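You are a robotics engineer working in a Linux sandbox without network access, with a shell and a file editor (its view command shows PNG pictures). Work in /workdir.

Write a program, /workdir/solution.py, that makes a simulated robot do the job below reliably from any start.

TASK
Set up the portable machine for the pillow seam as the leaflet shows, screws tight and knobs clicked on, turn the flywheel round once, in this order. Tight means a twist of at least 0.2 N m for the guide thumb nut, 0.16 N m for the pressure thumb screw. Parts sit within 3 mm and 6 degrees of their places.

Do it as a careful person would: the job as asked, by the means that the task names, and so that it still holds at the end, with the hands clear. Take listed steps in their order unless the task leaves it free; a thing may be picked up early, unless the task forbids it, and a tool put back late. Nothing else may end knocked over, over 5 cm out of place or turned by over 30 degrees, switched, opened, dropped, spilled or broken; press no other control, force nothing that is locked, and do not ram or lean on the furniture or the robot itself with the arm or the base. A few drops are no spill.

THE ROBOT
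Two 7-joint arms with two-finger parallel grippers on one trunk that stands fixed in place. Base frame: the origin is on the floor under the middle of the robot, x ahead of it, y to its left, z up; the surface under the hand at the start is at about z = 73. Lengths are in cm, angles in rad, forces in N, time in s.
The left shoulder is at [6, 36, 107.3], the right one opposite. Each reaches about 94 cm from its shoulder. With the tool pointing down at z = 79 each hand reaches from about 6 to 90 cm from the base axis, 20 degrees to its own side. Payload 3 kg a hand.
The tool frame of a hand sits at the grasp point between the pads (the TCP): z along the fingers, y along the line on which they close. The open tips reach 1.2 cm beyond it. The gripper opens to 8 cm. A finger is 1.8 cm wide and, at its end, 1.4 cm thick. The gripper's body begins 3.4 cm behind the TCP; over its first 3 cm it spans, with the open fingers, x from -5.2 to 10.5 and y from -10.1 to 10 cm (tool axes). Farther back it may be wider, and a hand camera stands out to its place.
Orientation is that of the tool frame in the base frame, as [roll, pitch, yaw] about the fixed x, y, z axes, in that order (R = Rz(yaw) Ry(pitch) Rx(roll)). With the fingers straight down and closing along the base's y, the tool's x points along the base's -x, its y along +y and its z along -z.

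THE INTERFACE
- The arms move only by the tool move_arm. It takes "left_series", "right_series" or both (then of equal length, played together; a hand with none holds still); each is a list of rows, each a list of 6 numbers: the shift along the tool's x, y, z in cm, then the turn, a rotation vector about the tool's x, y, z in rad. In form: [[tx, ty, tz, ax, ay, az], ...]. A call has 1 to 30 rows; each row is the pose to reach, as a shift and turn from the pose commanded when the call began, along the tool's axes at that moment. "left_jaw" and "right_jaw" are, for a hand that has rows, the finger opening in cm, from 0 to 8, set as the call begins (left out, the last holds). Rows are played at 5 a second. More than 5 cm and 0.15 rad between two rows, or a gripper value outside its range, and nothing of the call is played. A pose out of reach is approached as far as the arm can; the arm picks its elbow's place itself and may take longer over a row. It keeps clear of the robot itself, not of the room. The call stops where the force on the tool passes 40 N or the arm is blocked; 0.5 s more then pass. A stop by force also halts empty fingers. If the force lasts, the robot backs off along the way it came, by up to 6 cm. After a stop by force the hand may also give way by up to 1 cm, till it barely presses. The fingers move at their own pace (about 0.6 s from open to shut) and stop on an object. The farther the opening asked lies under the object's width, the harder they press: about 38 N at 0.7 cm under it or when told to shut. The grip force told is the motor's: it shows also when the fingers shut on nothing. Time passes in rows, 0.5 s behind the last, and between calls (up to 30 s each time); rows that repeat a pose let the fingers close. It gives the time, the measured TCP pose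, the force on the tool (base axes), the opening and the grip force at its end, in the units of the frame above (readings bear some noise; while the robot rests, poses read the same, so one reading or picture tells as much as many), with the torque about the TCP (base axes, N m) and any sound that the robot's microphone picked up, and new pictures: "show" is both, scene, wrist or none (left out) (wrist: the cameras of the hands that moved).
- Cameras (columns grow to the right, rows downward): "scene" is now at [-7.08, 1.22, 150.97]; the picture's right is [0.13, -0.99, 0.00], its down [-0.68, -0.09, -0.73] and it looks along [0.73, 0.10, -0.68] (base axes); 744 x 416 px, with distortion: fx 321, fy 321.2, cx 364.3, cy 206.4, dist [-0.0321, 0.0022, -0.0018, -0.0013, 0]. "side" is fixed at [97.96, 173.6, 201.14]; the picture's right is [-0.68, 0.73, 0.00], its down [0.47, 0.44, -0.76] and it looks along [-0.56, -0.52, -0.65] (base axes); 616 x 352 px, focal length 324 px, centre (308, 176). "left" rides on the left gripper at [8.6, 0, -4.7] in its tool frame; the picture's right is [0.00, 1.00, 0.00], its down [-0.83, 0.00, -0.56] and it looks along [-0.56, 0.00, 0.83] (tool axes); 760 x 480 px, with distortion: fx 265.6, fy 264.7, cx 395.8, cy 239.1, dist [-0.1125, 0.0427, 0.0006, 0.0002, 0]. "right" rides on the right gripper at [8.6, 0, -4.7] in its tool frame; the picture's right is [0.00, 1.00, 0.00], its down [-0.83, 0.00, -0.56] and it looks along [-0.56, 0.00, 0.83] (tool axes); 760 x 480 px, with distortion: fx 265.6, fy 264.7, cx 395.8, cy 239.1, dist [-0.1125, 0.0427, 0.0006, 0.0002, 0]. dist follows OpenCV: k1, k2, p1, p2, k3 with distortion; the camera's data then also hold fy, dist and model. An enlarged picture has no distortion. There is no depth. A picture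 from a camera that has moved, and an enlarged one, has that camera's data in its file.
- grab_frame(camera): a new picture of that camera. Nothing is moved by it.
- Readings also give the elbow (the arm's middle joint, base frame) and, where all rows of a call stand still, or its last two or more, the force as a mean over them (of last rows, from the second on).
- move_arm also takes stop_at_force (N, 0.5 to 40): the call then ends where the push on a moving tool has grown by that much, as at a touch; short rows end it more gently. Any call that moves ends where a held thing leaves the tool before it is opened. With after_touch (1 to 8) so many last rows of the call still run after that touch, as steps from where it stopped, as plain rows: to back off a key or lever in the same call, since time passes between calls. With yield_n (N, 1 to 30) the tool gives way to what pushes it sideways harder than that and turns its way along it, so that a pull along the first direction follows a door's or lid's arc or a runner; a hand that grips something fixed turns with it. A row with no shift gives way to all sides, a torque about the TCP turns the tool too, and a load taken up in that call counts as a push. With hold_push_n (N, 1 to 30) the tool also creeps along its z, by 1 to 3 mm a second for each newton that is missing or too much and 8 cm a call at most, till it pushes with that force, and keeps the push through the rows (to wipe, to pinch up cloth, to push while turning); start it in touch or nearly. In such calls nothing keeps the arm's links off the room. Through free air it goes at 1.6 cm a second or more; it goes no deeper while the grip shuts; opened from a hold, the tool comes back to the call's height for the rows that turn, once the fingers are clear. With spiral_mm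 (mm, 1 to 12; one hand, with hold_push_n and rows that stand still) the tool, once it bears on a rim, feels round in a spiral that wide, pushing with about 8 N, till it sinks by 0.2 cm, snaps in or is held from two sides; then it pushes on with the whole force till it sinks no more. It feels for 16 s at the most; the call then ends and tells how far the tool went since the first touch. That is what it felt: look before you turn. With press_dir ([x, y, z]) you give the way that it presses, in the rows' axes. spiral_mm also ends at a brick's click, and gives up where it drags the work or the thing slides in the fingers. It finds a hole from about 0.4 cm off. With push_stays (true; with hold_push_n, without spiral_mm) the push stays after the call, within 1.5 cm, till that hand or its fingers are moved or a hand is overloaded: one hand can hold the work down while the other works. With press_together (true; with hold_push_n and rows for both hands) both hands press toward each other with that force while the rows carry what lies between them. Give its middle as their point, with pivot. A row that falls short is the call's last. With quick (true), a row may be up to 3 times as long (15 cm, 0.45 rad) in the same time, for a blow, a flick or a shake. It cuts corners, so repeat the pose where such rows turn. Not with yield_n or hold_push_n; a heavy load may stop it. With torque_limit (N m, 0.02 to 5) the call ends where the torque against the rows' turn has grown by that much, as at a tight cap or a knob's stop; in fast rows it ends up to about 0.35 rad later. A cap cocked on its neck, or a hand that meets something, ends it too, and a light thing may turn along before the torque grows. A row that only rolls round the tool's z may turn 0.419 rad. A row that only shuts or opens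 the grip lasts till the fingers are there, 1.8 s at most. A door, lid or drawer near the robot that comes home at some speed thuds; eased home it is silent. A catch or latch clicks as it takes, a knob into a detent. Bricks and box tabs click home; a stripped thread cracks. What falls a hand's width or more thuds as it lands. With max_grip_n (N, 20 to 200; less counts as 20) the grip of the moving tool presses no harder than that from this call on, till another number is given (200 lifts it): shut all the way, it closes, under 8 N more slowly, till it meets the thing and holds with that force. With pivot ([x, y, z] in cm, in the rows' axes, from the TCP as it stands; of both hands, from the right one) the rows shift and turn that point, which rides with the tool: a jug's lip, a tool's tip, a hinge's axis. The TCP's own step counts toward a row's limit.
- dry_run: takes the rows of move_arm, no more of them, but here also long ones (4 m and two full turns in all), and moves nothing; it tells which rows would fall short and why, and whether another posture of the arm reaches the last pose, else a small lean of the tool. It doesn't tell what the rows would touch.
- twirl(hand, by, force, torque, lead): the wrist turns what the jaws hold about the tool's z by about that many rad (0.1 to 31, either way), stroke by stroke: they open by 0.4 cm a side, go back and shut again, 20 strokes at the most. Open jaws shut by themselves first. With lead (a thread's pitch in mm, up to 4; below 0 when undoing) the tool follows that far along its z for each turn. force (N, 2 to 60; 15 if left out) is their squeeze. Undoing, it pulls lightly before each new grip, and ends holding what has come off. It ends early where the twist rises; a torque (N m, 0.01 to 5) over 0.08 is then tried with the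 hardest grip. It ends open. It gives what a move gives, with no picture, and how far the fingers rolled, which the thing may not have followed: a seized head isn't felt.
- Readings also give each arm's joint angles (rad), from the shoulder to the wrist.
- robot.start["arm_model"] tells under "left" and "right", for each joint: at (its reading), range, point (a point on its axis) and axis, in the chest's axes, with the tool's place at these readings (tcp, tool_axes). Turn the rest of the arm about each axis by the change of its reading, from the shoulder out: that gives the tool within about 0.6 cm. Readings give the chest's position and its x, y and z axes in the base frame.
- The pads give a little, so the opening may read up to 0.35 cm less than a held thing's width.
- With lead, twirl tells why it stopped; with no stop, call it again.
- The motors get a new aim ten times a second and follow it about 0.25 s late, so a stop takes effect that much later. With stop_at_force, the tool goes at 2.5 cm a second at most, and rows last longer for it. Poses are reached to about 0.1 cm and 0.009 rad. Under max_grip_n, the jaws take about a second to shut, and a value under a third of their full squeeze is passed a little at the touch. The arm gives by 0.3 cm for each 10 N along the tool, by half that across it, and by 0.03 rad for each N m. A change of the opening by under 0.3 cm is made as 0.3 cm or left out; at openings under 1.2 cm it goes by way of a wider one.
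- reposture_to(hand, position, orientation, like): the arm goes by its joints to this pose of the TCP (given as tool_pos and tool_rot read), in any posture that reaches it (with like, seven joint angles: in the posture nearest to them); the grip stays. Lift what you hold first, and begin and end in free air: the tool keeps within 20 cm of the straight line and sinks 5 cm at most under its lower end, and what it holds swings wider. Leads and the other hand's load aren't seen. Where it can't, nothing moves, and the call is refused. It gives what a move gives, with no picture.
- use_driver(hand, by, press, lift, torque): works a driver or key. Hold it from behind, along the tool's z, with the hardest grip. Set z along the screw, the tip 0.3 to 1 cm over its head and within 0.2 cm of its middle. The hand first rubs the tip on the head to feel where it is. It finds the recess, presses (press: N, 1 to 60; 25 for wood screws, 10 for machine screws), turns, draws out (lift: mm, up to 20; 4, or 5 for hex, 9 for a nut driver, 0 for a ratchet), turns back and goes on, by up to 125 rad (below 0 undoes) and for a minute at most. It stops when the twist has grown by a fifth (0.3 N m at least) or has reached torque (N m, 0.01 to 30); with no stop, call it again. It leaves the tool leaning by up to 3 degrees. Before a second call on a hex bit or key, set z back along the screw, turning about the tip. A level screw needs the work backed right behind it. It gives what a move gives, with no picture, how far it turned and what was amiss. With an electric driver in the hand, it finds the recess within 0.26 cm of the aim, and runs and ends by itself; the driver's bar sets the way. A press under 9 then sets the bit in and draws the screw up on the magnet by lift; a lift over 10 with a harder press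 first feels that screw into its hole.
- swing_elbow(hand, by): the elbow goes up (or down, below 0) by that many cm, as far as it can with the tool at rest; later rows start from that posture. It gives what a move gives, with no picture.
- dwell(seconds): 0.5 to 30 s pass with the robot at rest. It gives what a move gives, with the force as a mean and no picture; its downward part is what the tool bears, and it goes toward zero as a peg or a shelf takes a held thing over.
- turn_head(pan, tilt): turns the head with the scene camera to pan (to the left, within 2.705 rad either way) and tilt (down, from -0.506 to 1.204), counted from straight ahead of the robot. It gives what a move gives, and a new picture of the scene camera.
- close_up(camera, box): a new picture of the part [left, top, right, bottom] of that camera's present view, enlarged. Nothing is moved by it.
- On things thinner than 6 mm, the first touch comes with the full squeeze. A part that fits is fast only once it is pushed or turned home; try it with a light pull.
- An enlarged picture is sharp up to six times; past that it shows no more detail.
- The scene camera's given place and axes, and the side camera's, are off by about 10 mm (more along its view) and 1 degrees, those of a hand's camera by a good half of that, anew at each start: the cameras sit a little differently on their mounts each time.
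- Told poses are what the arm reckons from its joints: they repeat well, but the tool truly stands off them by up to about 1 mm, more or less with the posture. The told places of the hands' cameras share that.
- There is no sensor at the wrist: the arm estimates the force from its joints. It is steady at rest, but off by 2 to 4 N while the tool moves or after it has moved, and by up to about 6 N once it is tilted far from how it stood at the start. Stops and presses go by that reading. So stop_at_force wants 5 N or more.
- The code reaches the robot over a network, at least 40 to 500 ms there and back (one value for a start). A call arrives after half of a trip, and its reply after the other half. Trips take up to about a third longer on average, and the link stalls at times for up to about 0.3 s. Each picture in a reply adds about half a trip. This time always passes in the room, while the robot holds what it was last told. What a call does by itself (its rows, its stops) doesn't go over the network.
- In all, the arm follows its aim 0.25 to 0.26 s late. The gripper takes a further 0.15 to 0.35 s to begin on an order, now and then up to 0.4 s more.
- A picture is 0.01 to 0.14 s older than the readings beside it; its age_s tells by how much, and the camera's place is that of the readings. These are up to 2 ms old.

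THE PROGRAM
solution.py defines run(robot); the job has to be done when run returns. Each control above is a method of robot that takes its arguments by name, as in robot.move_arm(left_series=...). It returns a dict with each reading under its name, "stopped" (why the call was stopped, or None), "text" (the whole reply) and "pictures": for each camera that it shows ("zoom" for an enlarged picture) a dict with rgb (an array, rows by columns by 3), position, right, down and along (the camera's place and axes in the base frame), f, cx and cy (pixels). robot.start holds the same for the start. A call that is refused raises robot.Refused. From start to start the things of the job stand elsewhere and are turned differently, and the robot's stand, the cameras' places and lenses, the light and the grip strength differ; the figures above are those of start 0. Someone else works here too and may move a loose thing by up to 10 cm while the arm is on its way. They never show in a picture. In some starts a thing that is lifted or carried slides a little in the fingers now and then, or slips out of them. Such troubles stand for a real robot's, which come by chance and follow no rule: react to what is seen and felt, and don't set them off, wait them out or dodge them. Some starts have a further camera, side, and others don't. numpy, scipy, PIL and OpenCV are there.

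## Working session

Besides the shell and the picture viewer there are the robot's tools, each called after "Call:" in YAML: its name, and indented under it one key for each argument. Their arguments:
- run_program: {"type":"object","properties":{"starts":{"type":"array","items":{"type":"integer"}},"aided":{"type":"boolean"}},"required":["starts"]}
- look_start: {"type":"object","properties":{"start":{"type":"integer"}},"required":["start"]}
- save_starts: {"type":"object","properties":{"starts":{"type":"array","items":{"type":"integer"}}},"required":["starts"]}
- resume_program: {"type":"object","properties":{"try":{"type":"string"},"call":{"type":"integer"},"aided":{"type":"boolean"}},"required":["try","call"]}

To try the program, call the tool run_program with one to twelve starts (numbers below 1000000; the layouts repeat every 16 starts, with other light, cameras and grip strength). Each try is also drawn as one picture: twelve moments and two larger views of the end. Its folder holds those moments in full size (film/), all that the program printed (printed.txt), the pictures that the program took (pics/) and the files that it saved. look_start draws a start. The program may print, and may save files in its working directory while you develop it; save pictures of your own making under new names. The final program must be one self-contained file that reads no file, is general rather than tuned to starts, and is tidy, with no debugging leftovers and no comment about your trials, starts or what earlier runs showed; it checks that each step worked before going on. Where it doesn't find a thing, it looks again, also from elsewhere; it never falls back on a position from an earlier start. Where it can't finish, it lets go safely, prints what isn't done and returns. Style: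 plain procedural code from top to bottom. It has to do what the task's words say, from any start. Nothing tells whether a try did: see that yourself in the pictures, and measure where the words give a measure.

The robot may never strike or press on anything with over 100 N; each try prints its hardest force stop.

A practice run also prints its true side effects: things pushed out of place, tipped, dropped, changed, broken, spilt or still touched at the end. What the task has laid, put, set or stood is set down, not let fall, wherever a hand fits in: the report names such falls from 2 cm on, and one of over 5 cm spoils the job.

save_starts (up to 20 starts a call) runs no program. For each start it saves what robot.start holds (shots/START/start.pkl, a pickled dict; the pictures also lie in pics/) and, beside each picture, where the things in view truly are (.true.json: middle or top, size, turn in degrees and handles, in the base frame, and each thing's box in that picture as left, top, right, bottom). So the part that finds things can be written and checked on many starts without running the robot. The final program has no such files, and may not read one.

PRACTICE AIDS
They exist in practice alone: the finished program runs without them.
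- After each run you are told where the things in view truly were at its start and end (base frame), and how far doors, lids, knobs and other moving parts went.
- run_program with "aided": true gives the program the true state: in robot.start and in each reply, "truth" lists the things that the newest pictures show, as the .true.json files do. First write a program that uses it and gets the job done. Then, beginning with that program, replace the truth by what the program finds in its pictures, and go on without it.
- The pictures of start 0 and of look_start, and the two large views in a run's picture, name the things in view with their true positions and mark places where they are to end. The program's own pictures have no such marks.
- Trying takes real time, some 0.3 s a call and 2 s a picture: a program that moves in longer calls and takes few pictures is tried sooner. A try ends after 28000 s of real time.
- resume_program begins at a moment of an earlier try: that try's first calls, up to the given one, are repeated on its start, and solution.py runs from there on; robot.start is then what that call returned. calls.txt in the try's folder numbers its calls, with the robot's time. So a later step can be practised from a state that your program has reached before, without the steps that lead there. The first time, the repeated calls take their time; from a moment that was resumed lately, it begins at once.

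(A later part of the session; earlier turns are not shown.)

```bash
cd /workdir && cat dev/debug.py && cat dev/brief.py && cat dev/show.sh dev/calls.sh
```

```text
# ---- debugging aids
import pickle, base64, zlib, time as _time
np.set_printoptions(precision=2, suppress=True, linewidth=200)
DEG = np.array([1, 1, 1, 57.3, 57.3, 57.3])
AB={'portable machine':'machine','bobbin case':'case','wound bobbin':'bobbin','throat plate':'plate','bobbin cover':'cover','half-inch edge guide':'guide','guide thumb nut':'nut','bed extension':'extension','width knob':'width knob','tension knob':'tension knob','pressure thumb screw':'screw','spare bobbin':'spare bobbin','spool holder pin':'pin','spool felt':'felt','top spool':'spool','spool cap':'cap'}
now.calls = 0; now.done_stages = []; TRUTH = {}; KEPT = [0]
def log(*a):
    with open("log.txt", "a") as f: print("[%d %.0fs]" % (now.calls, now.readings.get("time", 0)), *a, file=f)
_call = call
def call(control, **arguments):
    reply = _call(control, **arguments)
    t = reply.get("truth")
    if t:
        for th in (t["things"] if isinstance(t, dict) and "things" in t else t):
            if th["name"] in AB: TRUTH[AB[th["name"]]] = th
    with open("trace.txt", "a") as f:
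        n = getattr(now, "subject", None); h = now.load.hand if getattr(now, "load", None) else None
        print("[%d]" % now.calls, control[:5], {k: v for k, v in arguments.items() if k[-3:] in ("jaw", "h_n", "rce")}, h and now.readings[h + "_ft_force"], h and tool(h)[:3, 3], n in STEPS and on_machine(n), "| pin" if n in ON_PIN else "", on_machine("pin") if n in ON_PIN else "", file=f)
    return reply
def err(name, pose=None, spot=None):
    pose = now.poses.get(name) if pose is None else pose
    if name not in TRUTH or pose is None: return ""
    t = TRUTH[name]
    if name == "machine":
        s = (0, 0, 0) if spot is None else spot
        return "ERR %s yaw %.1f" % (carry(pose, s) - carry(frame((*t["centre"][:2], t["centre"][2] - 11.2), t["yaw"]), s), (yaw_of(pose) - t["yaw"] + 180) % 360 - 180)
    return "ERR %s tilt %.0f/%d" % (carry(pose, middle(name)) - t["centre"], np.degrees(np.arccos(np.clip(pose[2, 2], -1, 1))), t["tilt"])
def on_machine(name):
    if name not in TRUTH or "machine" not in TRUTH: return ""
    m, t = TRUTH["machine"], TRUTH[name]
    return "%s yaw %.0f tilt %d" % (carry(inverse(frame((*m["centre"][:2], m["centre"][2] - 11.2), m["yaw"])), t["centre"]) - middle(name) - STEPS[name].seat, t["yaw"] - m["yaw"], t["tilt"])
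def descr(a):
    T=a.tool; y=np.degrees(np.arctan2(-T[0,1],T[1,1])); t=np.degrees(np.arctan2(-T[2,0],-T[2,2]))
    return '%s(%.0f,%.0f) y%.0f t%.0f m%.1f'%(a.hand[0],T[0,3],T[1,3],y,t,a.merit)
def keep(views, name, pose):
    for v in views:
        p,a=outline(v,edges_of(SHAPES[name]),pose); k=in_sight(v,p,placed(SHAPES[name],pose)+known_shapes(name)); im=v.image.copy()
        for q in np.round(project(v,p[k])).astype(int): im[q[1]-1:q[1]+2,q[0]-1:q[0]+2]=(255,0,255); im[q[1],q[0]]=(255,255,0)
        KEPT[0]+=1; cv2.imwrite("k%03d_%03d_%s.jpg"%(now.calls,KEPT[0],name.replace(" ","")),im[::-1,::-1,::-1])
def checkpoint(name):
    if name in now.done_stages or name in SKIP: return True
    pickle.dump({k: v for k, v in vars(now).items() if k not in ("robot", "readings")}, open("state_%s.pkl" % name.replace(" ", ""), "wb"))
    now.done_stages.append(name); log("=====", name)
    if name == STOP: raise SystemExit
    return False
def restore(robot):
    if "arm_model" in robot.start and robot.start.get("time", 0) == 0: return False
    vars(now).update(clicked=set(), aim=None, failed=[], run_down=0)
    vars(now).update(pickle.loads(zlib.decompress(base64.b64decode(STATE))), robot=robot, tools={}); note_readings(robot.start)
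    return True
def final_look():
    m = now.poses.get("machine", frame((65, 10, 73)))
    call("turn_head", pan=float(np.arctan2(m[1, 3], m[0, 3] + 7)), tilt=0.75)
    log("FINAL", "; ".join("%s %s" % (n, on_machine(n)) for n in STEPS))
import sys,re,glob
# one line per run: for each step gaps at the seat, spirals (S), setbacks (X) and the true end offset in mm / tilt
steps=sys.argv[2].split(',') if len(sys.argv)>2 else None
for f in sorted(glob.glob('/workdir/runs/%s*/log.txt'%sys.argv[1])):
    out=f.split('/')[-2][9:]+':'
    for p in open(f).read().split('===== ')[1:]:
        n=p.split('\n')[0]
        if n in('survey','machine') or steps and n not in steps: continue
        s=''; on=False
        for l in p.splitlines():
            if 'machine 0' in l: on=True
            if '] plan' in l: on=False
            if on and '] lowered' in l: s+='%d,'%round(100*float(re.search(r'lowered \[(.*?)\]',l)[1].split()[2]))
            if 'pressed 8' in l: s+='S'
            if 'SETBACK' in l: s+='X'
            if 'leant' in l: s+='L'
            if 'thud' in l: s+='T'
            m=re.search(r'SEATED.*true \[(.*?)\] yaw (-?\d+) tilt (\d+)',l)
            if m:
                v=[float(x) for x in m[1].split()]; s+='(%.1f %s%s)'%(10*(v[0]**2+v[1]**2)**.5,m[3],' y%d'%((int(m[2])+90)%180-90) if n in('plate','cover','guide','extension') else '')
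        if n=='flywheel': s+=' '.join(re.findall(r'\] wheel \d+ (-?\d+)',p)[-1:])
        out+=' '+n[:4]+' '+s
    print(out)
#!/bin/bash
# usage: show.sh run_start from_step [pattern]
sed -n "/===== $2/,\$p" /workdir/runs/$1/log.txt | grep -E "${3:-plan|SEATED|SETBACK|lowered|!!|refused|pressed|machine to}" | sed -E 's/stopped in row [0-9]+ \((left|right) hand\): //; s/; the commanded pose is now the measured one//; s/the (left|right) tool went since the first touch//; s/  +/ /g; s/\[ /[/g; s/ \]/]/g' | cut -c1-${W:-170}
#!/bin/bash
# usage: calls.sh run from to [regex]
awk -v a=$2 -v b=$3 '{n=substr($1,2)+0} n>=a && n<=b' /workdir/runs/$1/log.txt | grep -E "${4:-.}" | sed -E 's/stopped in row [0-9]+ \((left|right) hand\): //; s/; the commanded pose is now the measured one//; s/  +/ /g; s/\[ /[/g; s/ \]/]/g' | cut -c1-${W:-150}
```

Call:
resume_program:
  try: "033_start100"
  call: 257
  aided: true

```text
start 100: the program ran to its end; ended at 989 s after 170 calls; force stops 0; side effects: none; picture: runs/034_start100/film.png
truly, at the start (base frame, cm): portable machine middle [65.3, 13.9, 84.2], turned 44.0 degrees; bobbin case middle [51.8, 38.0, 74.4], turned -90.0 degrees; wound bobbin middle [52.8, 43.2, 74.3], turned 88.0 degrees; throat plate middle [61.3, 38.5, 74.7], turned -90.0 degrees; bobbin cover middle [51.8, 49.7, 74.5], turned -90.0 degrees; half-inch edge guide middle [72.6, 39.0, 74.3], turned -90.0 degrees; bed extension middle [69.2, 49.0, 75.6], turned -90.0 degrees; spool felt middle [66.8, -18.5, 74.7], turned -90.0 degrees; top spool middle [59.6, -24.2, 75.9], turned 138.0 degrees; spare bobbin middle [49.1, -27.1, 74.3], turned -165.0 degrees; guide thumb nut middle [57.2, 46.9, 74.4], turned 113.0 degrees; pressure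 thumb screw middle [80.9, -8.7, 73.8], turned -27.0 degrees; tension knob middle [53.2, -21.8, 74.5], turned -146.0 degrees; width knob middle [81.4, -26.4, 73.8], turned -113.0 degrees; spool holder pin middle [66.6, -22.9, 74.5], turned 117.0 degrees; spool cap middle [59.1, -16.4, 74.3], turned 105.0 degrees
truly, at the end (base frame, cm): portable machine middle [70.2, 10.7, 84.2], turned -89.0 degrees; bobbin case middle [51.8, 38.0, 74.4], turned -90.0 degrees; wound bobbin middle [52.8, 43.2, 74.3], turned 88.0 degrees; throat plate middle [61.3, 38.5, 74.7], turned -90.0 degrees; bobbin cover middle [51.8, 49.7, 74.5], turned -90.0 degrees; half-inch edge guide middle [72.6, 39.0, 74.3], turned -90.0 degrees; bed extension middle [69.2, 49.0, 75.6], turned -90.0 degrees; spool felt middle [72.1, 2.5, 94.8], turned -118.0 degrees; top spool middle [72.1, 2.4, 97.2], turned 153.0 degrees; spare bobbin middle [72.2, -4.0, 94.4], turned 151.0 degrees; guide thumb nut middle [57.2, 46.9, 74.4], turned 113.0 degrees; pressure thumb screw middle [71.9, 20.6, 94.4], turned 51.0 degrees; tension knob middle [53.2, -21.8, 74.5], turned -146.0 degrees; width knob middle [72.1, 8.8, 94.3], turned -100.0 degrees; spool holder pin middle [72.2, 2.4, 97.0], turned -104.0 degrees; spool cap middle [72.2, 2.4, 100.2], turned 46.0 degrees
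```

```bash
cd /workdir && cat src/24_steps.py src/60_work.py src/90_run.py
```

```text
def step(seat, width, tips, tilts=(0,), at=(0, 0), rise=1.2, away=(0, 0, 0), sinks=0.0, short=0.22, feel=True,
         push=0, runs=0.0, peek=0.0, facing=90, other=None):
    """How a part is held and fitted.

    seat: its foot on the machine. width: across the grip. tips: heights of the fingertips over its foot, the best
    first. tilts: leans of the hand that fit in at the seat. at: the spot between the fingers. rise: the height over
    the seat at which it clears what it goes on. away: whence it is brought there. sinks: how far it slides home by
    itself once the fingers have met the machine. short: how much higher it may stop and yet have found its seat.
    feel: whether it may be rubbed about to find it. push: the force that clicks it home. runs: how far it runs down
    its thread. peek: how far the hand draws back to see past it. facing: the hand's yaw on it. other: width, at,
    facing and tip of a further grip.
    """
    overview = 7 if any(away) else 3.5      # from this much higher the seat is looked at
    return SimpleNamespace(**locals())


FRONT = (0, -5, 1)
STEPS = {
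    "case": step((*WELL, 3.95), 3.4, (0.8,), (34,), rise=1.7, away=FRONT, sinks=0.55, short=0.5, feel=False),
    "bobbin": step((*WELL, 4.1), 2.04, (0.6,), (34,), rise=1.55, away=FRONT, sinks=0.6, short=0.3),
    "plate": step((-9.34, -1.55, 5.3), 5.6, (-0.1, 0.08), (34, 31), (0, -1.9), 0.78, (-1.2, -6, 0), 0.1),
    "cover": step((*WELL, 5.3), 2.14, (0.98,), (34,), rise=0.85, away=FRONT),
    "guide": step((-4.85, -2.64, 5.3), 4.45, (0.15,), (22, 30), (0.92, -2.2), 2.95, FRONT, 0.55, other=(2.72, (1.0, -2.2), 0, 0.15)),
    "nut": step((*STUD, 6.8), 2.56, (0.3,), (28,), rise=1.45, away=FRONT, runs=0.5),
    "extension": step((-15.6, 0, 1.5), 4.26, (3.1,), (20, 28), (0, -2.0), 4.2, (-2, -4, 0), 1.2),
    "width knob": step((*WIDTH, 20.5), 3.16, (0.25,), (0, 15), short=0.55, push=28),
    "tension knob": step((*TENSION, 20.5), 3.16, (0.25,), (0, 15), short=0.55, push=28),
    "screw": step((*PRESSURE, 21.33), 2.56, (0.35,), rise=0.8, short=0.14, runs=0.78),
    "spare bobbin": step((*WINDER, 20.8), 2.04, (0.1,), (0, 15), rise=2.0),
    "pin": step((*STUB, 20.5), 0.6, (2.9,), (0, 15, 25), short=0.65, push=28, other=(2.36, (0, 0), 90, 0.15)),
    "felt": step((*STUB, 21.65), 3.18, (-0.4, 0.08), (-35, -40), rise=6.2, short=4.5, feel=False, peek=3.3),
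    "spool": step((*STUB, 22.03), 2.6, (2.9,), (0, 15), rise=5.8, short=1.0),
    "cap": step((*STUB, 26.55), 2.92, (0.2,), (0, 15), rise=1.3, short=0.5, push=28),
}
ON_PIN = ("felt", "spool", "cap")
STANDS = [(x, -4.8, 5.3) for x in (4, 7, 1.5)]    # places on the bed where the pin is stood up; the hand's camera hangs in front
SEARCH_ORDER = ("extension", "spool", "cap", "width knob", "tension knob", "felt", "spare bobbin", "case", "cover", "plate",
                "guide", "bobbin", "pin", "nut", "screw")    # the plainest to see first
REVERSIBLE = ("bobbin", "spare bobbin", "felt", "spool")    # either end may be up
HANDLE = step(None, 6.18, (17.1,), (0, 12, -12), (4.5, 1.9), facing=0)    # the machine is carried by its arm
NUT_TURNS = 6    # the length of the nut's thread
TIGHT = {"nut": 0.2, "screw": 0.16}    # N m
HARDEST = 200   # no limit to the grip
GIVE = (0.015, 0.015, 0.028)    # how far the arm gives for each newton
SLACK = 0.7     # the fingers open at least this much wider than a part
STROKE = 95     # the flywheel is turned by this much with one grip
PARKED = {"left": (32, 64), "right": (36, -34)}    # where a hand waits while the other works
TRAVEL = 34     # the hands cross the table at this height


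# ---------------------------------------------------------------- handling

def refit_machine(views, spot):
    """Corrects the machine's pose by what the views show of it, and of the knobs on it, round a spot."""
    machine, firm = now.poses["machine"], ["machine", *(name for name in now.fitted if "knob" in name)]
    shapes = [shape for name in firm for shape in placed(SHAPES[name], inverse(machine) @ now.poses[name])]
    fits = [fit(shapes, machine, views, (0.5, 0.5, 0.05, 0.03, 0.03, 0.7), machine @ frame(spot), reaches, known_shapes(*firm), 9)
            for reaches in ((0.2, 0.12, 0.06), (0.5, 0.25, 0.12, 0.06))]
    pose, share = max(fits, key=lambda entry: entry[1])
    log("machine %.2f" % share, to_twist(inverse(machine @ frame(spot)) @ pose @ frame(spot)) * DEG, err("machine", pose, spot))  # DEBUG
    keep(views[-1:], "machine", pose)  # DEBUG
    if share < 0.3:
        raise Setback("the machine is not where it was", "machine")
    place_machine(pose)


def around(pose, radius):
    return pose[:3, 3] + radius * np.array(list(product((-1, 1), (-1, 1), (-0.3, 0.5))))


def refit_part(name, expected, views):
    """Corrects the pose of a part that the hand is coming down on, unless it is hidden by now."""
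    if len(views) > 1 and in_sight(views[-1], carry(now.poses[name], skin(name)), known_shapes(name)).mean() < 0.25:
        return
    kept, new = fit_part(name, now.poses[name], views, FLAT), fit_resting(name, now.poses[name], views)
    pose = new[0] if new[1] > kept[1] + 0.08 else kept[0]
    sure = agreement(name, pose, views[-1:])
    log("seen %.2f" % sure, pose[:3, 3] - now.poses[name][:3, 3], err(name, pose)); keep(views[-1:], name, pose)  # DEBUG
    if sure < 0.4 or length(pose[:3, 3] - expected[:3, 3]) > 1:
        raise Setback(f"the {name} is not where it was")
    now.poses[name] = pose


def close_on(name, approach):
    """Comes down on a thing, looking at it on the way, and grips it."""
    hand, grip, views = approach.hand, inverse(approach.part) @ approach.tool, []
    offsets = approach.offsets or (4 * UP,)
    now.poses[name], now.aim = approach.part, approach.tool
    travel(hand, approach.top, approach.posture)
    go(hand, shifted(approach.tool, offsets[-1] + 7 * UP), jaw=approach.opening)
    for route in (offsets[::-1], [0.5 * UP], None):
        if name == "machine":
            views.append(look(hand))
            refit_machine(views, (*HANDLE.at, 20))
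        else:
            views.append(look_at(hand, carry(now.poses[name], skin(name))))
            refit_part(name, approach.part, views)
        if route:
            now.way_back[hand] = [shifted(now.poses[name] @ grip, offset) for offset in offsets]
            go(hand, *[shifted(now.poses[name] @ grip, offset) for offset in route], stop_at_force=12)
    settle(hand, shifted(now.poses[name] @ grip, 0.5 * UP))
    if not move(hand, shifted(tool(hand), -0.5 * UP), step=0.1, stop_at_force=8):
        go(hand, shifted(tool(hand), 0.05 * UP))
    now.handled.add(name)
    now.load = grip_part(name, now.poses[name], approach)
    del now.poses[name]


def grip_part(name, pose, approach):
    """Shuts the fingers on the thing at this pose, and returns it as a load."""
    set_jaw(approach.hand, 0, {"machine": HARDEST, "felt": 20}.get(name, 40))
    held = inverse(tool(approach.hand)) @ pose
    held[1, 3] -= (held @ inverse(approach.part) @ approach.tool)[1, 3]
    load = SimpleNamespace(name=name, hand=approach.hand, held=held, width=approach.width, opening=approach.opening,
                           stays=False, troubles=0)
    log("gripped", opening(load.hand), approach.width)  # DEBUG
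    if not holds(load):
        set_jaw(load.hand, load.opening)
        raise Setback(f"the fingers missed the {name}")
    return load


def holds(load):
    return abs(opening(load.hand) + 0.1 - load.width) < 0.35


def check_grip():
    if not holds(now.load):
        raise Setback(f"the {now.load.name} is not in the fingers")


def load_pose():
    return tool(now.load.hand) @ now.load.held


def refit_load(view):
    """Looks how the part now sits in the fingers. Returns how sure that is.

    One view tells little about depth, so only a clear slide counts.
    """
    check_grip()
    load, view = now.load, SimpleNamespace(**{**vars(view), "load": []})
    axes, others = frame(view.tool[:3, 3], yaw_of(view.tool @ frame(yaw=90))), known_shapes(load.name)
    firm = fit(SHAPES[load.name], load_pose(), [view], (0.005, 0.02, 0.1, 2, 0.003, 0.003), axes, (0.3, 0.15, 0.08), others)
    slid = fit(SHAPES[load.name], load_pose(), [view], (0.005, 0.5, 0.5, 10, 0.003, 0.003), axes, (0.8, 0.5, 0.3, 0.15, 0.08), others)
    pose, sure = slid if slid[1] > firm[1] + 0.1 else firm
    log("in hand %.2f %.2f" % (firm[1], slid[1]), to_twist(inverse(view.tool) @ pose @ inverse(load.held))[::2] * DEG[::2], err(load.name, pose)); keep([view], load.name, pose)  # DEBUG
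    load.held = inverse(view.tool) @ pose
    return sure


def let_go(wider=None):
    load = now.load
    now.poses[load.name] = load_pose()
    set_jaw(load.hand, wider or load.opening)
    now.load = None


def lower(pose, axis=UP):
    """Lowers the load gently along an axis toward a pose, till it bears on something. Returns how far above the pose it is."""
    hand = now.load.hand
    depth = load_pose()[2, 3] - pose[2, 3] + 0.15
    move(hand, shifted(tool(hand), -depth * axis), step=0.18, stop_at_force=7)
    log("lowered", load_pose()[:3, 3] - pose[:3, 3], now.readings[hand + "_ft_force"], err(now.load.name, load_pose()))  # DEBUG
    return load_pose()[2, 3] - pose[2, 3]


def carry_to(approach, height):
    """Carries the load to this height over the approach's way in, keeping it low if the arm's posture allows."""
    withdraw(approach.hand)
    offsets, now.aim = (0 * UP, *approach.offsets), approach.tool
    way_in = [shifted(approach.tool, offset) for offset in (offsets[-1] + height * UP, *offsets[::-1])]
    route = low_route(way_in)
    log("route", None if route is None else (route[[0, -1], 2, 3] - now.table, len(route)))  # DEBUG
    if route is None:
        travel(approach.hand, approach.top, approach.posture)
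    else:
        go(approach.hand, *route, step=2.6)
    go(approach.hand, way_in[0], step=3)
    log("posture", joints(approach.hand), follow(approach.hand, way_in[:1] * 3, approach.posture)[0][-1])  # DEBUG


def set_down(approach):
    hand, name = approach.hand, now.load.name
    carry_to(approach, 3)
    refit_load(look_at(hand, carry(load_pose(), skin(name))))
    go(hand, shifted(approach.part @ inverse(now.load.held), 0.7 * UP), stop_at_force=12)
    lower(approach.part)
    let_go(approach.opening)
    now.poses[name] = approach.part


def lift_load():
    withdraw(now.load.hand)
    refit_load(look_at(now.load.hand, carry(load_pose(), skin(now.load.name))))


def move_machine():
    """Turns the machine so that its front faces the robot, unless it stands well as it is."""
    last, shut_in = choose_machine_place()
    if np.allclose(last, now.poses["machine"]):
        return
    for name in shut_in:
        now.subject = name
        take, put = plan_fetch(name, last)
        close_on(name, take)
        lift_load()
        set_down(put)
    now.subject = "machine"
    take, path = plan_machine_move(last, TRAVEL) or (None, None)
    if not take:
        raise Setback("there is no room to turn the machine")
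    log("machine to", last[:3, 3], yaw_of(last), path[0, 2, 3] - now.table)  # DEBUG
    close_on("machine", take)
    del now.way_back[take.hand]
    tools = path @ inverse(now.load.held)
    go(take.hand, shifted(tool(take.hand), (tools[0, 2, 3] - take.tool[2, 3]) * UP), step=0.5)
    check_grip()
    go(take.hand, *shifted(tools, tool(take.hand)[:3, 3] - tools[0, :3, 3]), step=1.5, turn_rad=0.09)
    check_grip()
    move(take.hand, shifted(tool(take.hand), (last[2, 3] - path[0, 2, 3]) * UP), step=0.3)
    let_go(8)
    now.poses["machine"] = frame((*now.poses["machine"][:2, 3], now.table), yaw_of(now.poses["machine"]))
    views = []
    for _ in range(2):
        go(take.hand, shifted(tool(take.hand), 7.5 * UP))
        views.append(look(take.hand))
    now.poses["machine"], share = fit(SHAPES["machine"], now.poses["machine"], views, (1, 1, 0.05, 0.01, 0.01, 3), None, (1.0, 0.5, 0.25))
    log("machine set %.2f" % share, err("machine"))  # DEBUG
    if share < 0.3:
        raise Setback("the machine is not where it was set")


def refit_pin(views):
    """The pose of the spool pin, which may lean a little, going also by what is on it."""
    foot, stack = seat_of("pin"), [name for name in ("pin", *ON_PIN) if name in now.fitted]
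    shapes = [shape for name in stack for shape in placed(SHAPES[name], inverse(foot) @ seat_of(name))]
    pose, sure = fit(shapes, foot, views, (0.1, 0.1, 0.03, 2, 2, 0.01), None, (0.5, 0.25, 0.12, 0.06), known_shapes(*stack))
    log("pin %.2f" % sure, to_twist(inverse(foot) @ pose) * DEG, err("pin", pose)); keep(views[-1:], "pin", pose)  # DEBUG
    if sure < 0.2:
        raise Setback("the pin does not stand in its place")
    return pose


def line_up(target, views):
    """Looks at the load and its seat, which is target in the machine's frame.

    Returns the load's pose just over the seat, and the axis along which it then goes down.
    """
    name, hand, way = now.load.name, now.load.hand, STEPS[now.load.name]
    views.append(look_at(hand, np.vstack([carry(load_pose(), skin(name)), around(seat_of(name), 3.2)])))
    if refit_load(views[-1]) < 0.25 or length(to_twist(now.load.held @ now.load.grip)[3:]) > 0.3:
        raise Setback(f"the {name} has turned in the fingers")
    refit_machine(views, way.seat)
    pose, axis = now.poses["machine"] @ target, UP
    if name in ON_PIN:
        pin = refit_pin(views)
        pose[:3, 3], axis = carry(pin, np.subtract(way.seat, STEPS["pin"].seat)), pin[:3, 2]
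    return shifted(pose, way.rise * axis), axis


def aim_for(pose):
    """The tool's pose that puts the load at this one. A round part's small lean is left as it is."""
    load = now.load
    exact = pose @ inverse(load.held)
    if is_round(load.name) and length(to_twist(inverse(exact) @ load.planned)[3:]) < 0.1:
        return shifted(load.planned, pose[:3, 3] - (load.planned @ load.held)[:3, 3])
    return exact


def hover(pose):
    """Brings the load exactly to a pose."""
    hand = now.load.hand
    go(hand, aim_for(pose), stop_at_force=10)
    settle(hand, shifted(tool(hand), pose[:3, 3] - load_pose()[:3, 3]))


def press(force, **options):
    """Presses the load straight down and eases off again."""
    hand = now.load.hand
    move(hand, *[tool(hand)] * 8, hold_push_n=force, press_dir=(-UP @ tool(hand)[:3, :3]).tolist(), **options)
    log("pressed", force, load_pose()[:3, 3] - seat_of(now.load.name)[:3, 3], now.readings[hand + "_ft_force"], (now.readings["stopped"] or "")[29:55], [l[-22:] for l in now.readings["text"].splitlines() if not l.startswith(("left", "right", "chest", "head", "time", "truth", "stop"))], on_machine(now.load.name))  # DEBUG
    ease(hand)


def send_home(axis):
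    """Lowers the load onto its seat, feeling for it if need be. Returns whether it got there."""
    way = STEPS[now.load.name]
    end = shifted(seat_of(now.load.name), way.sinks * UP)
    gap = lower(end, axis)
    if gap > way.short and way.feel:
        press(8, spiral_mm=3.5)
        gap = lower(end, axis)
    if way.push and gap < way.short + 0.25:
        press(way.push)
    return now.load.name in now.clicked if way.push else gap < max(way.short, 0.22)


def seat(approach):
    """Carries the load to its seat, lines it up by sight and sends it home."""
    name, hand, way = now.load.name, approach.hand, STEPS[now.load.name]
    target = inverse(now.poses["machine"]) @ shifted(approach.part, -way.sinks * UP)
    now.load.planned, now.load.grip = approach.tool, inverse(approach.part) @ approach.tool
    axes, views = now.poses["machine"][:3, :3], []
    aside = axes @ way.away - way.peek * unit(approach.tool[:3, 2] * (1, 1, 0))
    now.clicked.discard(name)
    carry_to(approach, way.overview)
    over = shifted(now.poses["machine"] @ target, way.rise * UP)
    for height in (way.overview, 1):
        go(hand, shifted(aim_for(over), aside + height * UP), step=3)
        over, axis = line_up(target, views)
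    now.way_back[hand] = [shifted(aim_for(over), axes[:, :count] @ way.away[:count]) for count in range(4)]
    go(hand, *now.way_back[hand][::-1], stop_at_force=10)
    for trial in ((0, 0), (0, 0.13), (0, -0.13), (0.13, 0), (-0.13, 0)):
        over, axis = line_up(target, views)
        hover(shifted(over, axes[:, :2] @ trial))
        now.load.stays = send_home(axis) or not move(hand, aim_for(over), step=0.5, stop_at_force=14)
        if now.load.stays:
            return
    raise Setback(f"the {name} does not go home")


def release_twist(hand, width):
    """Opens the fingers with the arm at rest. Returns the clockwise twist, in N m, that they had held."""
    held = now.readings[hand + "_ft_torque"][2]
    set_jaw(hand, width, HARDEST)
    return held - now.readings[hand + "_ft_torque"][2]


def tighten_nut(hand):
    """Runs the nut down in strokes with a leaning hand, as the machine's arm leaves no room for an upright one.

    Near the end of the thread the strokes get shorter, for a deeper and steeper grip.
    """
    axis, proofs = frame(tool(hand)[:3, 3]), 0
    move(hand, axis @ frame(yaw=-20) @ inverse(axis) @ tool(hand), torque_limit=0.5)
    set_jaw(hand, 3.3)
    for _ in range(90):
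        near_end = now.run_down > NUT_TURNS * 360
        yaws, tilt, tip, pace = ((20, -15), 21, -0.3, 0.06) if near_end else ((38, -22), 31, -0.05, 0.13)
        first, last = (seat_of("nut") @ make_grip(0, (0, 0), 90 + yaw, tilt, tip)[0] for yaw in yaws)
        go(hand, first, turn_rad=0.145)
        set_jaw(hand, 0, HARDEST)
        check_grip()
        through = move(hand, last, turn_rad=pace, torque_limit=0.5) or "torque" not in now.readings["stopped"]
        twist = release_twist(hand, 3.3)
        log("stroke %.2f" % twist, now.readings[hand + "_ft_force"], on_machine("nut"), TRUTH and TRUTH["machine"]["centre"], TRUTH and TRUTH["machine"]["yaw"], through)  # DEBUG
        now.run_down += yaws[0] - yaws[1]
        proofs += near_end and (twist > TIGHT["nut"] + 0.04 or not through)
        if proofs == 4:
            return
    raise Setback("the nut does not come tight")


def tighten_screw(hand):
    for _ in range(6):
        reply = call("twirl", hand=hand, by=31, lead=1, torque=TIGHT["screw"] + 0.09, force=20)
        log([l for l in reply["text"].splitlines() if not l.startswith(("left", "right", "chest", "head", "time", "truth"))], reply[hand + "_ft_torque"], on_machine("screw"))  # DEBUG
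        if "torque" in (reply["stopped"] or ""):
            return
        if "nothing" in (reply["stopped"] or ""):
            break
    raise Setback("the screw does not come tight")


def fasten():
    """Tightens the load on its seat if it has a thread, lets go of it and looks whether it sits well."""
    name, hand, way = now.load.name, now.load.hand, STEPS[now.load.name]
    if name == "nut":
        tighten_nut(hand)
    if name == "screw":
        tighten_screw(hand)
    let_go()
    way_back = now.way_back.pop(hand)
    go(hand, shifted(tool(hand), (way.rise + 0.3) * UP), step=1)
    views = [look_at(hand, carry(seat_of(name), skin(name)))]
    go(hand, *way_back[1:], shifted(way_back[-1], way.overview * UP), step=2)
    views.append(look_at(hand, np.vstack([carry(seat_of(name), skin(name)), around(seat_of(name), 3.2)])))
    refit_machine(views[1:], way.seat)
    home = shifted(seat_of(name), -way.runs * UP)
    pose, sure = fit(SHAPES[name], home, views, (0.12, 0.12, 0.4, 5, 5, 5), None, (0.4, 0.2, 0.1, 0.08), known_shapes(name))
    log("SEATED", name, "%.2f" % sure, to_twist(inverse(home) @ pose) * DEG, "true", on_machine(name)); keep(views, name, pose)  # DEBUG
    if sure < 0.2 or not is_seated(name, pose):
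        raise Setback(f"the {name} does not sit in its place")
    if way.push and name not in now.clicked:
        raise Setback(f"the {name} has not clicked")


def wheel_mark(view):
    """The angle of the pale mark on the flywheel's face, from the top toward the front."""
    angles = np.arange(0, 360, 2)
    spokes = np.c_[0 * angles, -np.sin(np.radians(angles)), np.cos(np.radians(angles))]
    points = np.add(WHEEL, (1.15, 0, 0)) + spokes * np.reshape([1.4, 1.7, 2.0, 2.3], (-1, 1, 1))
    red = np.median(sample(view.image, project(view, carry(now.poses["machine"], points)))[..., 0], 0)
    peak = np.mean([np.roll(red, n) for n in range(-2, 3)], 0) - np.maximum(np.roll(red, 8), np.roll(red, -8))
    return angles[peak.argmax()]


def turn_flywheel():
    """Takes the flywheel by its rim and turns its top toward the front in strokes, till its mark has come round."""
    plan = plan_flywheel()
    if not plan:
        raise Setback("no hand reaches the flywheel")
    approach, first = plan
    hand, now.aim, out, views = approach.hand, approach.tool, 8 * now.poses["machine"][:3, 0], []
    park(hand)
    travel(hand, approach.top, approach.posture)
    for part in (1, 0.4, 0):
        go(hand, shifted(now.poses["machine"] @ first, part * out), jaw=8, stop_at_force=12)
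        now.way_back[hand] = [shifted(now.poses["machine"] @ first, out)]
        views.append(look_at(hand, around(now.poses["machine"] @ first, 5)))
        refit_machine(views, WHEEL)
    now.mark = wheel_mark(views[-1]) if now.mark is None else now.mark
    for _ in range(8):
        mark = wheel_mark(look_at(hand, around(tool(hand), 4)))
        now.turned, now.mark = now.turned + (mark - now.mark + 120) % 360 - 120, mark
        log("wheel", mark, now.turned, now.readings[hand + "_ft_force"], now.readings[hand + "_ft_torque"])  # DEBUG
        if now.turned >= 363:
            return rise(hand)
        set_jaw(hand, 0, 25)
        move(hand, tool(hand) @ frame(yaw=-min(STROKE, 370 - now.turned)), turn_rad=0.1, torque_limit=0.9)
        log("turned", opening(hand), now.readings[hand + "_ft_force"], now.readings[hand + "_ft_torque"])  # DEBUG
        set_jaw(hand, 8)
        go(hand, now.poses["machine"] @ first)
    raise Setback("the flywheel does not turn round")


def hand_over(give, receive):
    """Passes the load to the other hand in the air."""
    name, grip, views = now.load.name, inverse(receive.part) @ receive.tool, []
    carry_to(give, 0)
    swing_to(receive.hand, receive.top, receive.posture)
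    now.way_back = {way.hand: [shifted(way.tool, way.offsets[0])] for way in (give, receive)}
    go(give.hand, give.part @ inverse(now.load.held), step=2)
    pose, giver = load_pose(), placed(hand_shapes(give.width), tool(give.hand))
    for back in (16, 6, 2.5):
        go(receive.hand, pose @ grip @ frame(-back * UP), jaw=receive.opening, step=2.5)
        views.append(look_at(receive.hand, carry(pose, skin(name))))
        pose, sure = fit(SHAPES[name], pose, views, (0.25, 0.25, 0.25, 2, 2, 2), None, (0.5, 0.25, 0.12), giver)
        log("offered %.2f" % sure, pose[:3, 3] - load_pose()[:3, 3], err(name, pose)); keep(views[-1:], name, pose)  # DEBUG
    if sure < 0.25:
        raise Setback(f"the {name} is not where the {give.hand} hand should hold it")
    go(receive.hand, pose @ grip, step=0.3, stop_at_force=10)
    taken = grip_part(name, pose, receive)
    log("both", now.readings["left_ft_force"], now.readings["right_ft_force"])  # DEBUG
    set_jaw(give.hand, give.opening)
    now.load = taken
    withdraw(give.hand)
    withdraw(receive.hand)
    park(give.hand)


def set_upright(name):
    """Stands a part up again. A round one on its side is tipped up by one hand; others pass from hand to hand."""
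    if is_round(name) and now.poses[name][2, 2] > -0.5:
        take, put = plan_move(name, all_round_grips(name), leans=(0, 12))
        log("plan up", name, descr(take), descr(put))  # DEBUG
        close_on(name, take)
        lift_load()
    else:
        take, give, receive = plan_handover(name)
        log("plan over", name, descr(take), descr(give), descr(receive))  # DEBUG
        close_on(name, take)
        lift_load()
        hand_over(give, receive)
        put = plan_put_aside()
    set_down(put)
    find_again(name)


def take_at_seat(name):
    """Grips a part that is on its seat but not yet fast, and pushes it home if it is a push fit."""
    takes = seat_approaches(name, seating_grips(name), now.poses[name][2, 3] - seat_of(name)[2, 3])
    if not takes:
        raise Setback(f"no hand reaches the {name}")
    close_on(name, max(takes.values(), key=lambda take: take.merit))
    now.load.stays = True
    if STEPS[name].push:
        press(STEPS[name].push + 6)
        now.clicked.add(name)


def bring_to_seat(name):
    """Does the next thing that a part needs on its way to its seat. Returns whether it is then fast there."""
    way, pose = STEPS[name], now.poses[name]
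    if is_seated(name, pose):
        if way.push or way.runs:
            take_at_seat(name)
            fasten()
        return True
    if pose[2, 2] < 0.7 and name != "pin":
        set_upright(name)
        return False
    take, put, direct = plan_transfer(name)
    log("plan", name, descr(take), descr(put), direct)  # DEBUG
    close_on(name, take)
    lift_load()
    if direct:
        seat(put)
        fasten()
    else:
        set_down(put)
    return direct


def mount(name):
    if not any(bring_to_seat(name) for _ in range(5)):
        raise Setback(f"no grip on the {name} suits its place")
    now.poses[name] = shifted(seat_of(name), -STEPS[name].runs * UP)
    now.fitted.append(name)


def free_hands():
    """Sets down whatever is held, unless it is on its seat, and takes the hands up.

    A load that can't be brought to a free spot is set down where it is.
    """
    load = now.load
    if load and holds(load) and not load.stays:
        load.troubles += 1
        if load.name == "machine":
            move(load.hand, shifted(tool(load.hand), (now.table - load_pose()[2, 3]) * UP), step=0.3)
        elif load.troubles > 2:
            lower(frame((now.table - 3) * UP))
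        else:
            park(other(load.hand))
            set_down(plan_put_aside())
    if now.load:
        let_go()
    for hand in HANDS:
        rise(hand)


# ---------------------------------------------------------------- the job

def begin(robot):
    vars(now).update(robot=robot, tools={}, table=73.0, poses={}, load=None, first={}, way_back={},
                     fitted=[], handled=set(), clicked=set(), subject=None, aim=None, failed=[], run_down=0, mark=None, turned=0,
                     mount_error=dict.fromkeys(HANDS, frame()), tool_error=dict.fromkeys(HANDS, frame()),
                     wood=dict.fromkeys(HANDS, np.zeros(3)))
    note_readings(robot.start)
    now.arms = {hand: read_arm(robot.start, hand) for hand in HANDS}
    for hand in HANDS:
        picture = robot.start["pictures"][hand]
        view = make_view(picture, hand, 8)
        now.first[hand] = SimpleNamespace(mount=inverse(tool(hand)) @ view.told, lens=view.lens,
                                          dist=np.array(picture.get("dist", [0.0] * 5)), size=np.array(view.image.shape[1::-1]))


def carry_out(task):
    """Does one step of the job. After a setback it frees the hands, looks again and tries anew. Returns whether it worked."""
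    part = now.subject = task if task in STEPS else None
    lost, now.aim, now.failed = None if part in now.poses else part, None, []
    for _ in range(10):
        try:
            free_hands()
            if lost:
                find_again(lost)
            now.subject = part
            {"survey": survey, "machine": move_machine, "flywheel": turn_flywheel}.get(task, lambda: mount(task))()
            return True
        except (Setback, now.robot.Refused) as setback:
            print(f"{task}: {setback.args[0]}")
            log("SETBACK", setback)  # DEBUG
            now.failed += [now.aim] * (now.aim is not None)
            now.aim = None
            lost = "machine" if "machine" in setback.args else now.subject or lost
    return False


def run(robot):
    if not restore(robot): begin(robot)  # DEBUG
    # FINAL begin(robot)
    tasks = ["survey", "machine", *STEPS, "flywheel"]
    # FINAL while tasks and carry_out(tasks[0]):
    while tasks and (checkpoint(tasks[0]) or carry_out(tasks[0])):  # DEBUG
        del tasks[0]
    try:
        free_hands()
        for hand in HANDS:
            park(hand)
    except (Setback, robot.Refused) as setback:
        print(f"The hands are not clear: {setback.args[0]}")
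    print(f"Not done: {', '.join(tasks)}." if tasks else "The machine is set up and its flywheel turned round once.")
    final_look()  # DEBUG
```

```bash
cd /workdir && python3 dev/brief.py 034; tail -32 runs/034_start100/trace.txt | sed -E 's/  +/ /g' | cut -c1-210; sed -n '/===== cap/,$p' runs/034_start100/log.txt | grep -E "lowered|pressed|SEATED|pin " | cut -c1-200
```

```text
100: pin 52,(0.6 0) felt -12,(0.8 0) spoo -13,(1.6 1) cap -7,(0.6 0) flyw 
[396] close {} None None [-0.07 -0.14 -0.02] yaw 242 tilt 1 | pin [ 0.03 -0.15 0.02] yaw -15 tilt 1
[397] repos {} None None [ 18.6 -13.47 -25.9 ] yaw 194 tilt 0 | pin [ 0.03 -0.15 0.02] yaw -15 tilt 1
[398] move_ {'right_jaw': 4.2} None None [ 18.6 -13.47 -25.9 ] yaw 194 tilt 0 | pin [ 0.03 -0.15 0.02] yaw -15 tilt 1
[399] close {} None None [ 18.6 -13.47 -25.9 ] yaw 194 tilt 0 | pin [ 0.03 -0.15 0.02] yaw -15 tilt 1
[400] move_ {'stop_at_force': 12} None None [ 18.6 -13.47 -25.9 ] yaw 194 tilt 0 | pin [ 0.03 -0.15 0.02] yaw -15 tilt 1
[401] close {} None None [ 18.6 -13.47 -25.9 ] yaw 194 tilt 0 | pin [ 0.03 -0.15 0.02] yaw -15 tilt 1
[402] move_ {'stop_at_force': 12} None None [ 18.6 -13.47 -25.9 ] yaw 194 tilt 0 | pin [ 0.03 -0.15 0.02] yaw -15 tilt 1
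[403] close {} None None [ 18.6 -13.47 -25.9 ] yaw 194 tilt 0 | pin [ 0.03 -0.15 0.02] yaw -15 tilt 1
[404] move_ {} None None [ 18.6 -13.47 -25.9 ] yaw 194 tilt 0 | pin [ 0.03 -0.15 0.02] yaw -15 tilt 1
[405] move_ {} None None [ 18.6 -13.47 -25.9 ] yaw 194 tilt 0 | pin [ 0.03 -0.15 0.02] yaw -15 tilt 1
[406] move_ {} None None [ 18.6 -13.47 -25.9 ] yaw 194 tilt 0 | pin [ 0.03 -0.15 0.02] yaw -15 tilt 1
[407] move_ {'stop_at_force': 8} None None [ 18.6 -13.47 -25.9 ] yaw 194 tilt 0 | pin [ 0.03 -0.15 0.02] yaw -15 tilt 1
[408] move_ {'right_jaw': 0.0} None None [ 18.6 -13.47 -25.8 ] yaw 194 tilt 0 | pin [ 0.03 -0.15 0.02] yaw -15 tilt 1
[409] move_ {} [-1.5, -2.8, -1.1] [ 59.04 -16.26 79.11] [ 18.6 -13.47 -21.9 ] yaw 194 tilt 0 | pin [ 0.03 -0.15 0.02] yaw -15 tilt 1
[410] close {} [-1.5, -2.8, -1.1] [ 59.04 -16.26 79.11] [ 18.6 -13.47 -21.9 ] yaw 194 tilt 0 | pin [ 0.03 -0.15 0.02] yaw -15 tilt 1
[411] move_ {} [0.7, -1.0, 0.0] [ 72.12 2.35 105.9 ] [ 0.23 -0.25 4.9 ] yaw 135 tilt 0 | pin [ 0.03 -0.15 0.02] yaw -15 tilt 1
[412] move_ {} [0.5, 0.0, 0.8] [ 72.18 2.49 105.9 ] [ 0.13 -0.15 4.9 ] yaw 135 tilt 0 | pin [ 0.03 -0.15 0.02] yaw -15 tilt 1
[413] move_ {} [-0.5, 0.2, 1.0] [ 72.18 2.49 106. ] [ 0.13 -0.15 5. ] yaw 135 tilt 0 | pin [ 0.03 -0.15 0.02] yaw -15 tilt 1
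[414] close {} [-0.5, 0.2, 1.0] [ 72.18 2.49 106. ] [ 0.13 -0.15 5. ] yaw 135 tilt 0 | pin [ 0.03 -0.15 0.02] yaw -15 tilt 1
[415] move_ {} [-1.2, -1.2, -0.5] [ 71.85 2.58 103.5 ] [ 0.03 -0.45 2.5 ] yaw 134 tilt 0 | pin [ 0.03 -0.15 0.02] yaw -15 tilt 1
[416] close {} [-1.2, -1.2, -0.5] [ 71.85 2.58 103.5 ] [ 0.03 -0.45 2.5 ] yaw 134 tilt 0 | pin [ 0.03 -0.15 0.02] yaw -15 tilt 1
[417] move_ {'stop_at_force': 10} [-0.6, -0.2, -1.2] [ 71.86 2.42 102.48] [ 0.13 -0.45 1.5 ] yaw 135 tilt 0 | pin [ 0.03 -0.15 0.02] yaw -15 tilt 1
[418] close {} [-0.6, -0.2, -1.2] [ 71.86 2.42 102.48] [ 0.13 -0.45 1.5 ] yaw 135 tilt 0 | pin [ 0.03 -0.15 0.02] yaw -15 tilt 1
[419] move_ {'stop_at_force': 10} [-1.6, -0.3, -0.9] [ 71.91 2.55 102.46] [ 0.03 -0.45 1.5 ] yaw 135 tilt 0 | pin [ 0.03 -0.15 0.02] yaw -15 tilt 1
[420] move_ {'stop_at_force': 7} [0.5, -0.3, 3.5] [ 72.03 2.56 101.11] [ 0.03 -0.25 0.1 ] yaw 135 tilt 0 | pin [ 0.03 -0.15 0.02] yaw -15 tilt 2
[421] move_ {'hold_push_n': 28} [0.1, -0.4, 26.7] [ 72.22 2.59 100.92] [ 0.03 -0.15 -0.1 ] yaw 135 tilt 0 | pin [ 0.03 -0.05 -0.07] yaw -15 tilt 1
[422] move_ {} [1.9, 0.8, 16.8] [ 72.22 2.58 100.92] [ 0.03 -0.15 -0.1 ] yaw 135 tilt 0 | pin [ 0.03 -0.05 -0.07] yaw -15 tilt 1
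[423] move_ {'right_jaw': 4.2} [-1.0, 0.4, -1.1] [ 72.22 2.58 100.94] [ 0.03 -0.05 0. ] yaw 135 tilt 0 | pin [ 0.03 -0.05 0.02] yaw -15 tilt 0
[424] move_ {} None None [ 0.03 -0.05 0. ] yaw 135 tilt 0 | pin [ 0.03 -0.05 0.02] yaw -15 tilt 0
[425] close {} None None [ 0.03 -0.05 0. ] yaw 135 tilt 0 | pin [ 0.03 -0.05 0.02] yaw -15 tilt 0
[426] move_ {} None None [ 0.03 -0.05 0. ] yaw 135 tilt 0 | pin [ 0.03 -0.05 0.02] yaw -15 tilt 0
[427] close {} None None [ 0.03 -0.05 0. ] yaw 135 tilt 0 | pin [ 0.03 -0.05 0.02] yaw -15 tilt 0
[414 966s] pin 0.73 [-0.09  0.01 -0.01  1.72  0.15 -0.  ] ERR [-0.1   0.14  0.15] tilt 2/1
[416 968s] pin 0.77 [-0.1   0.03 -0.02  1.82  0.23 -0.  ] ERR [-0.09  0.15  0.11] tilt 2/1
[418 971s] pin 0.79 [-0.11  0.04 -0.03  1.9   0.29 -0.  ] ERR [-0.09  0.15  0.09] tilt 2/1
[420 977s] lowered [-0.09  0.08 -0.07] [0.5, -0.3, 3.5] ERR [ 0.01  0.14 -0.02] tilt 0/0
[421 980s] pressed 28 [ 0.13  0.12 -0.26] [0.1, -0.4, 26.7]  ['heard: snap'] [ 0.03 -0.15 -0.1 ] yaw 135 tilt 0
[427 988s] SEATED cap 0.80 [-0.07  0.05 -0.15 -0.07 -0.5  -0.  ] true [ 0.03 -0.05  0.  ] yaw 135 tilt 0
```

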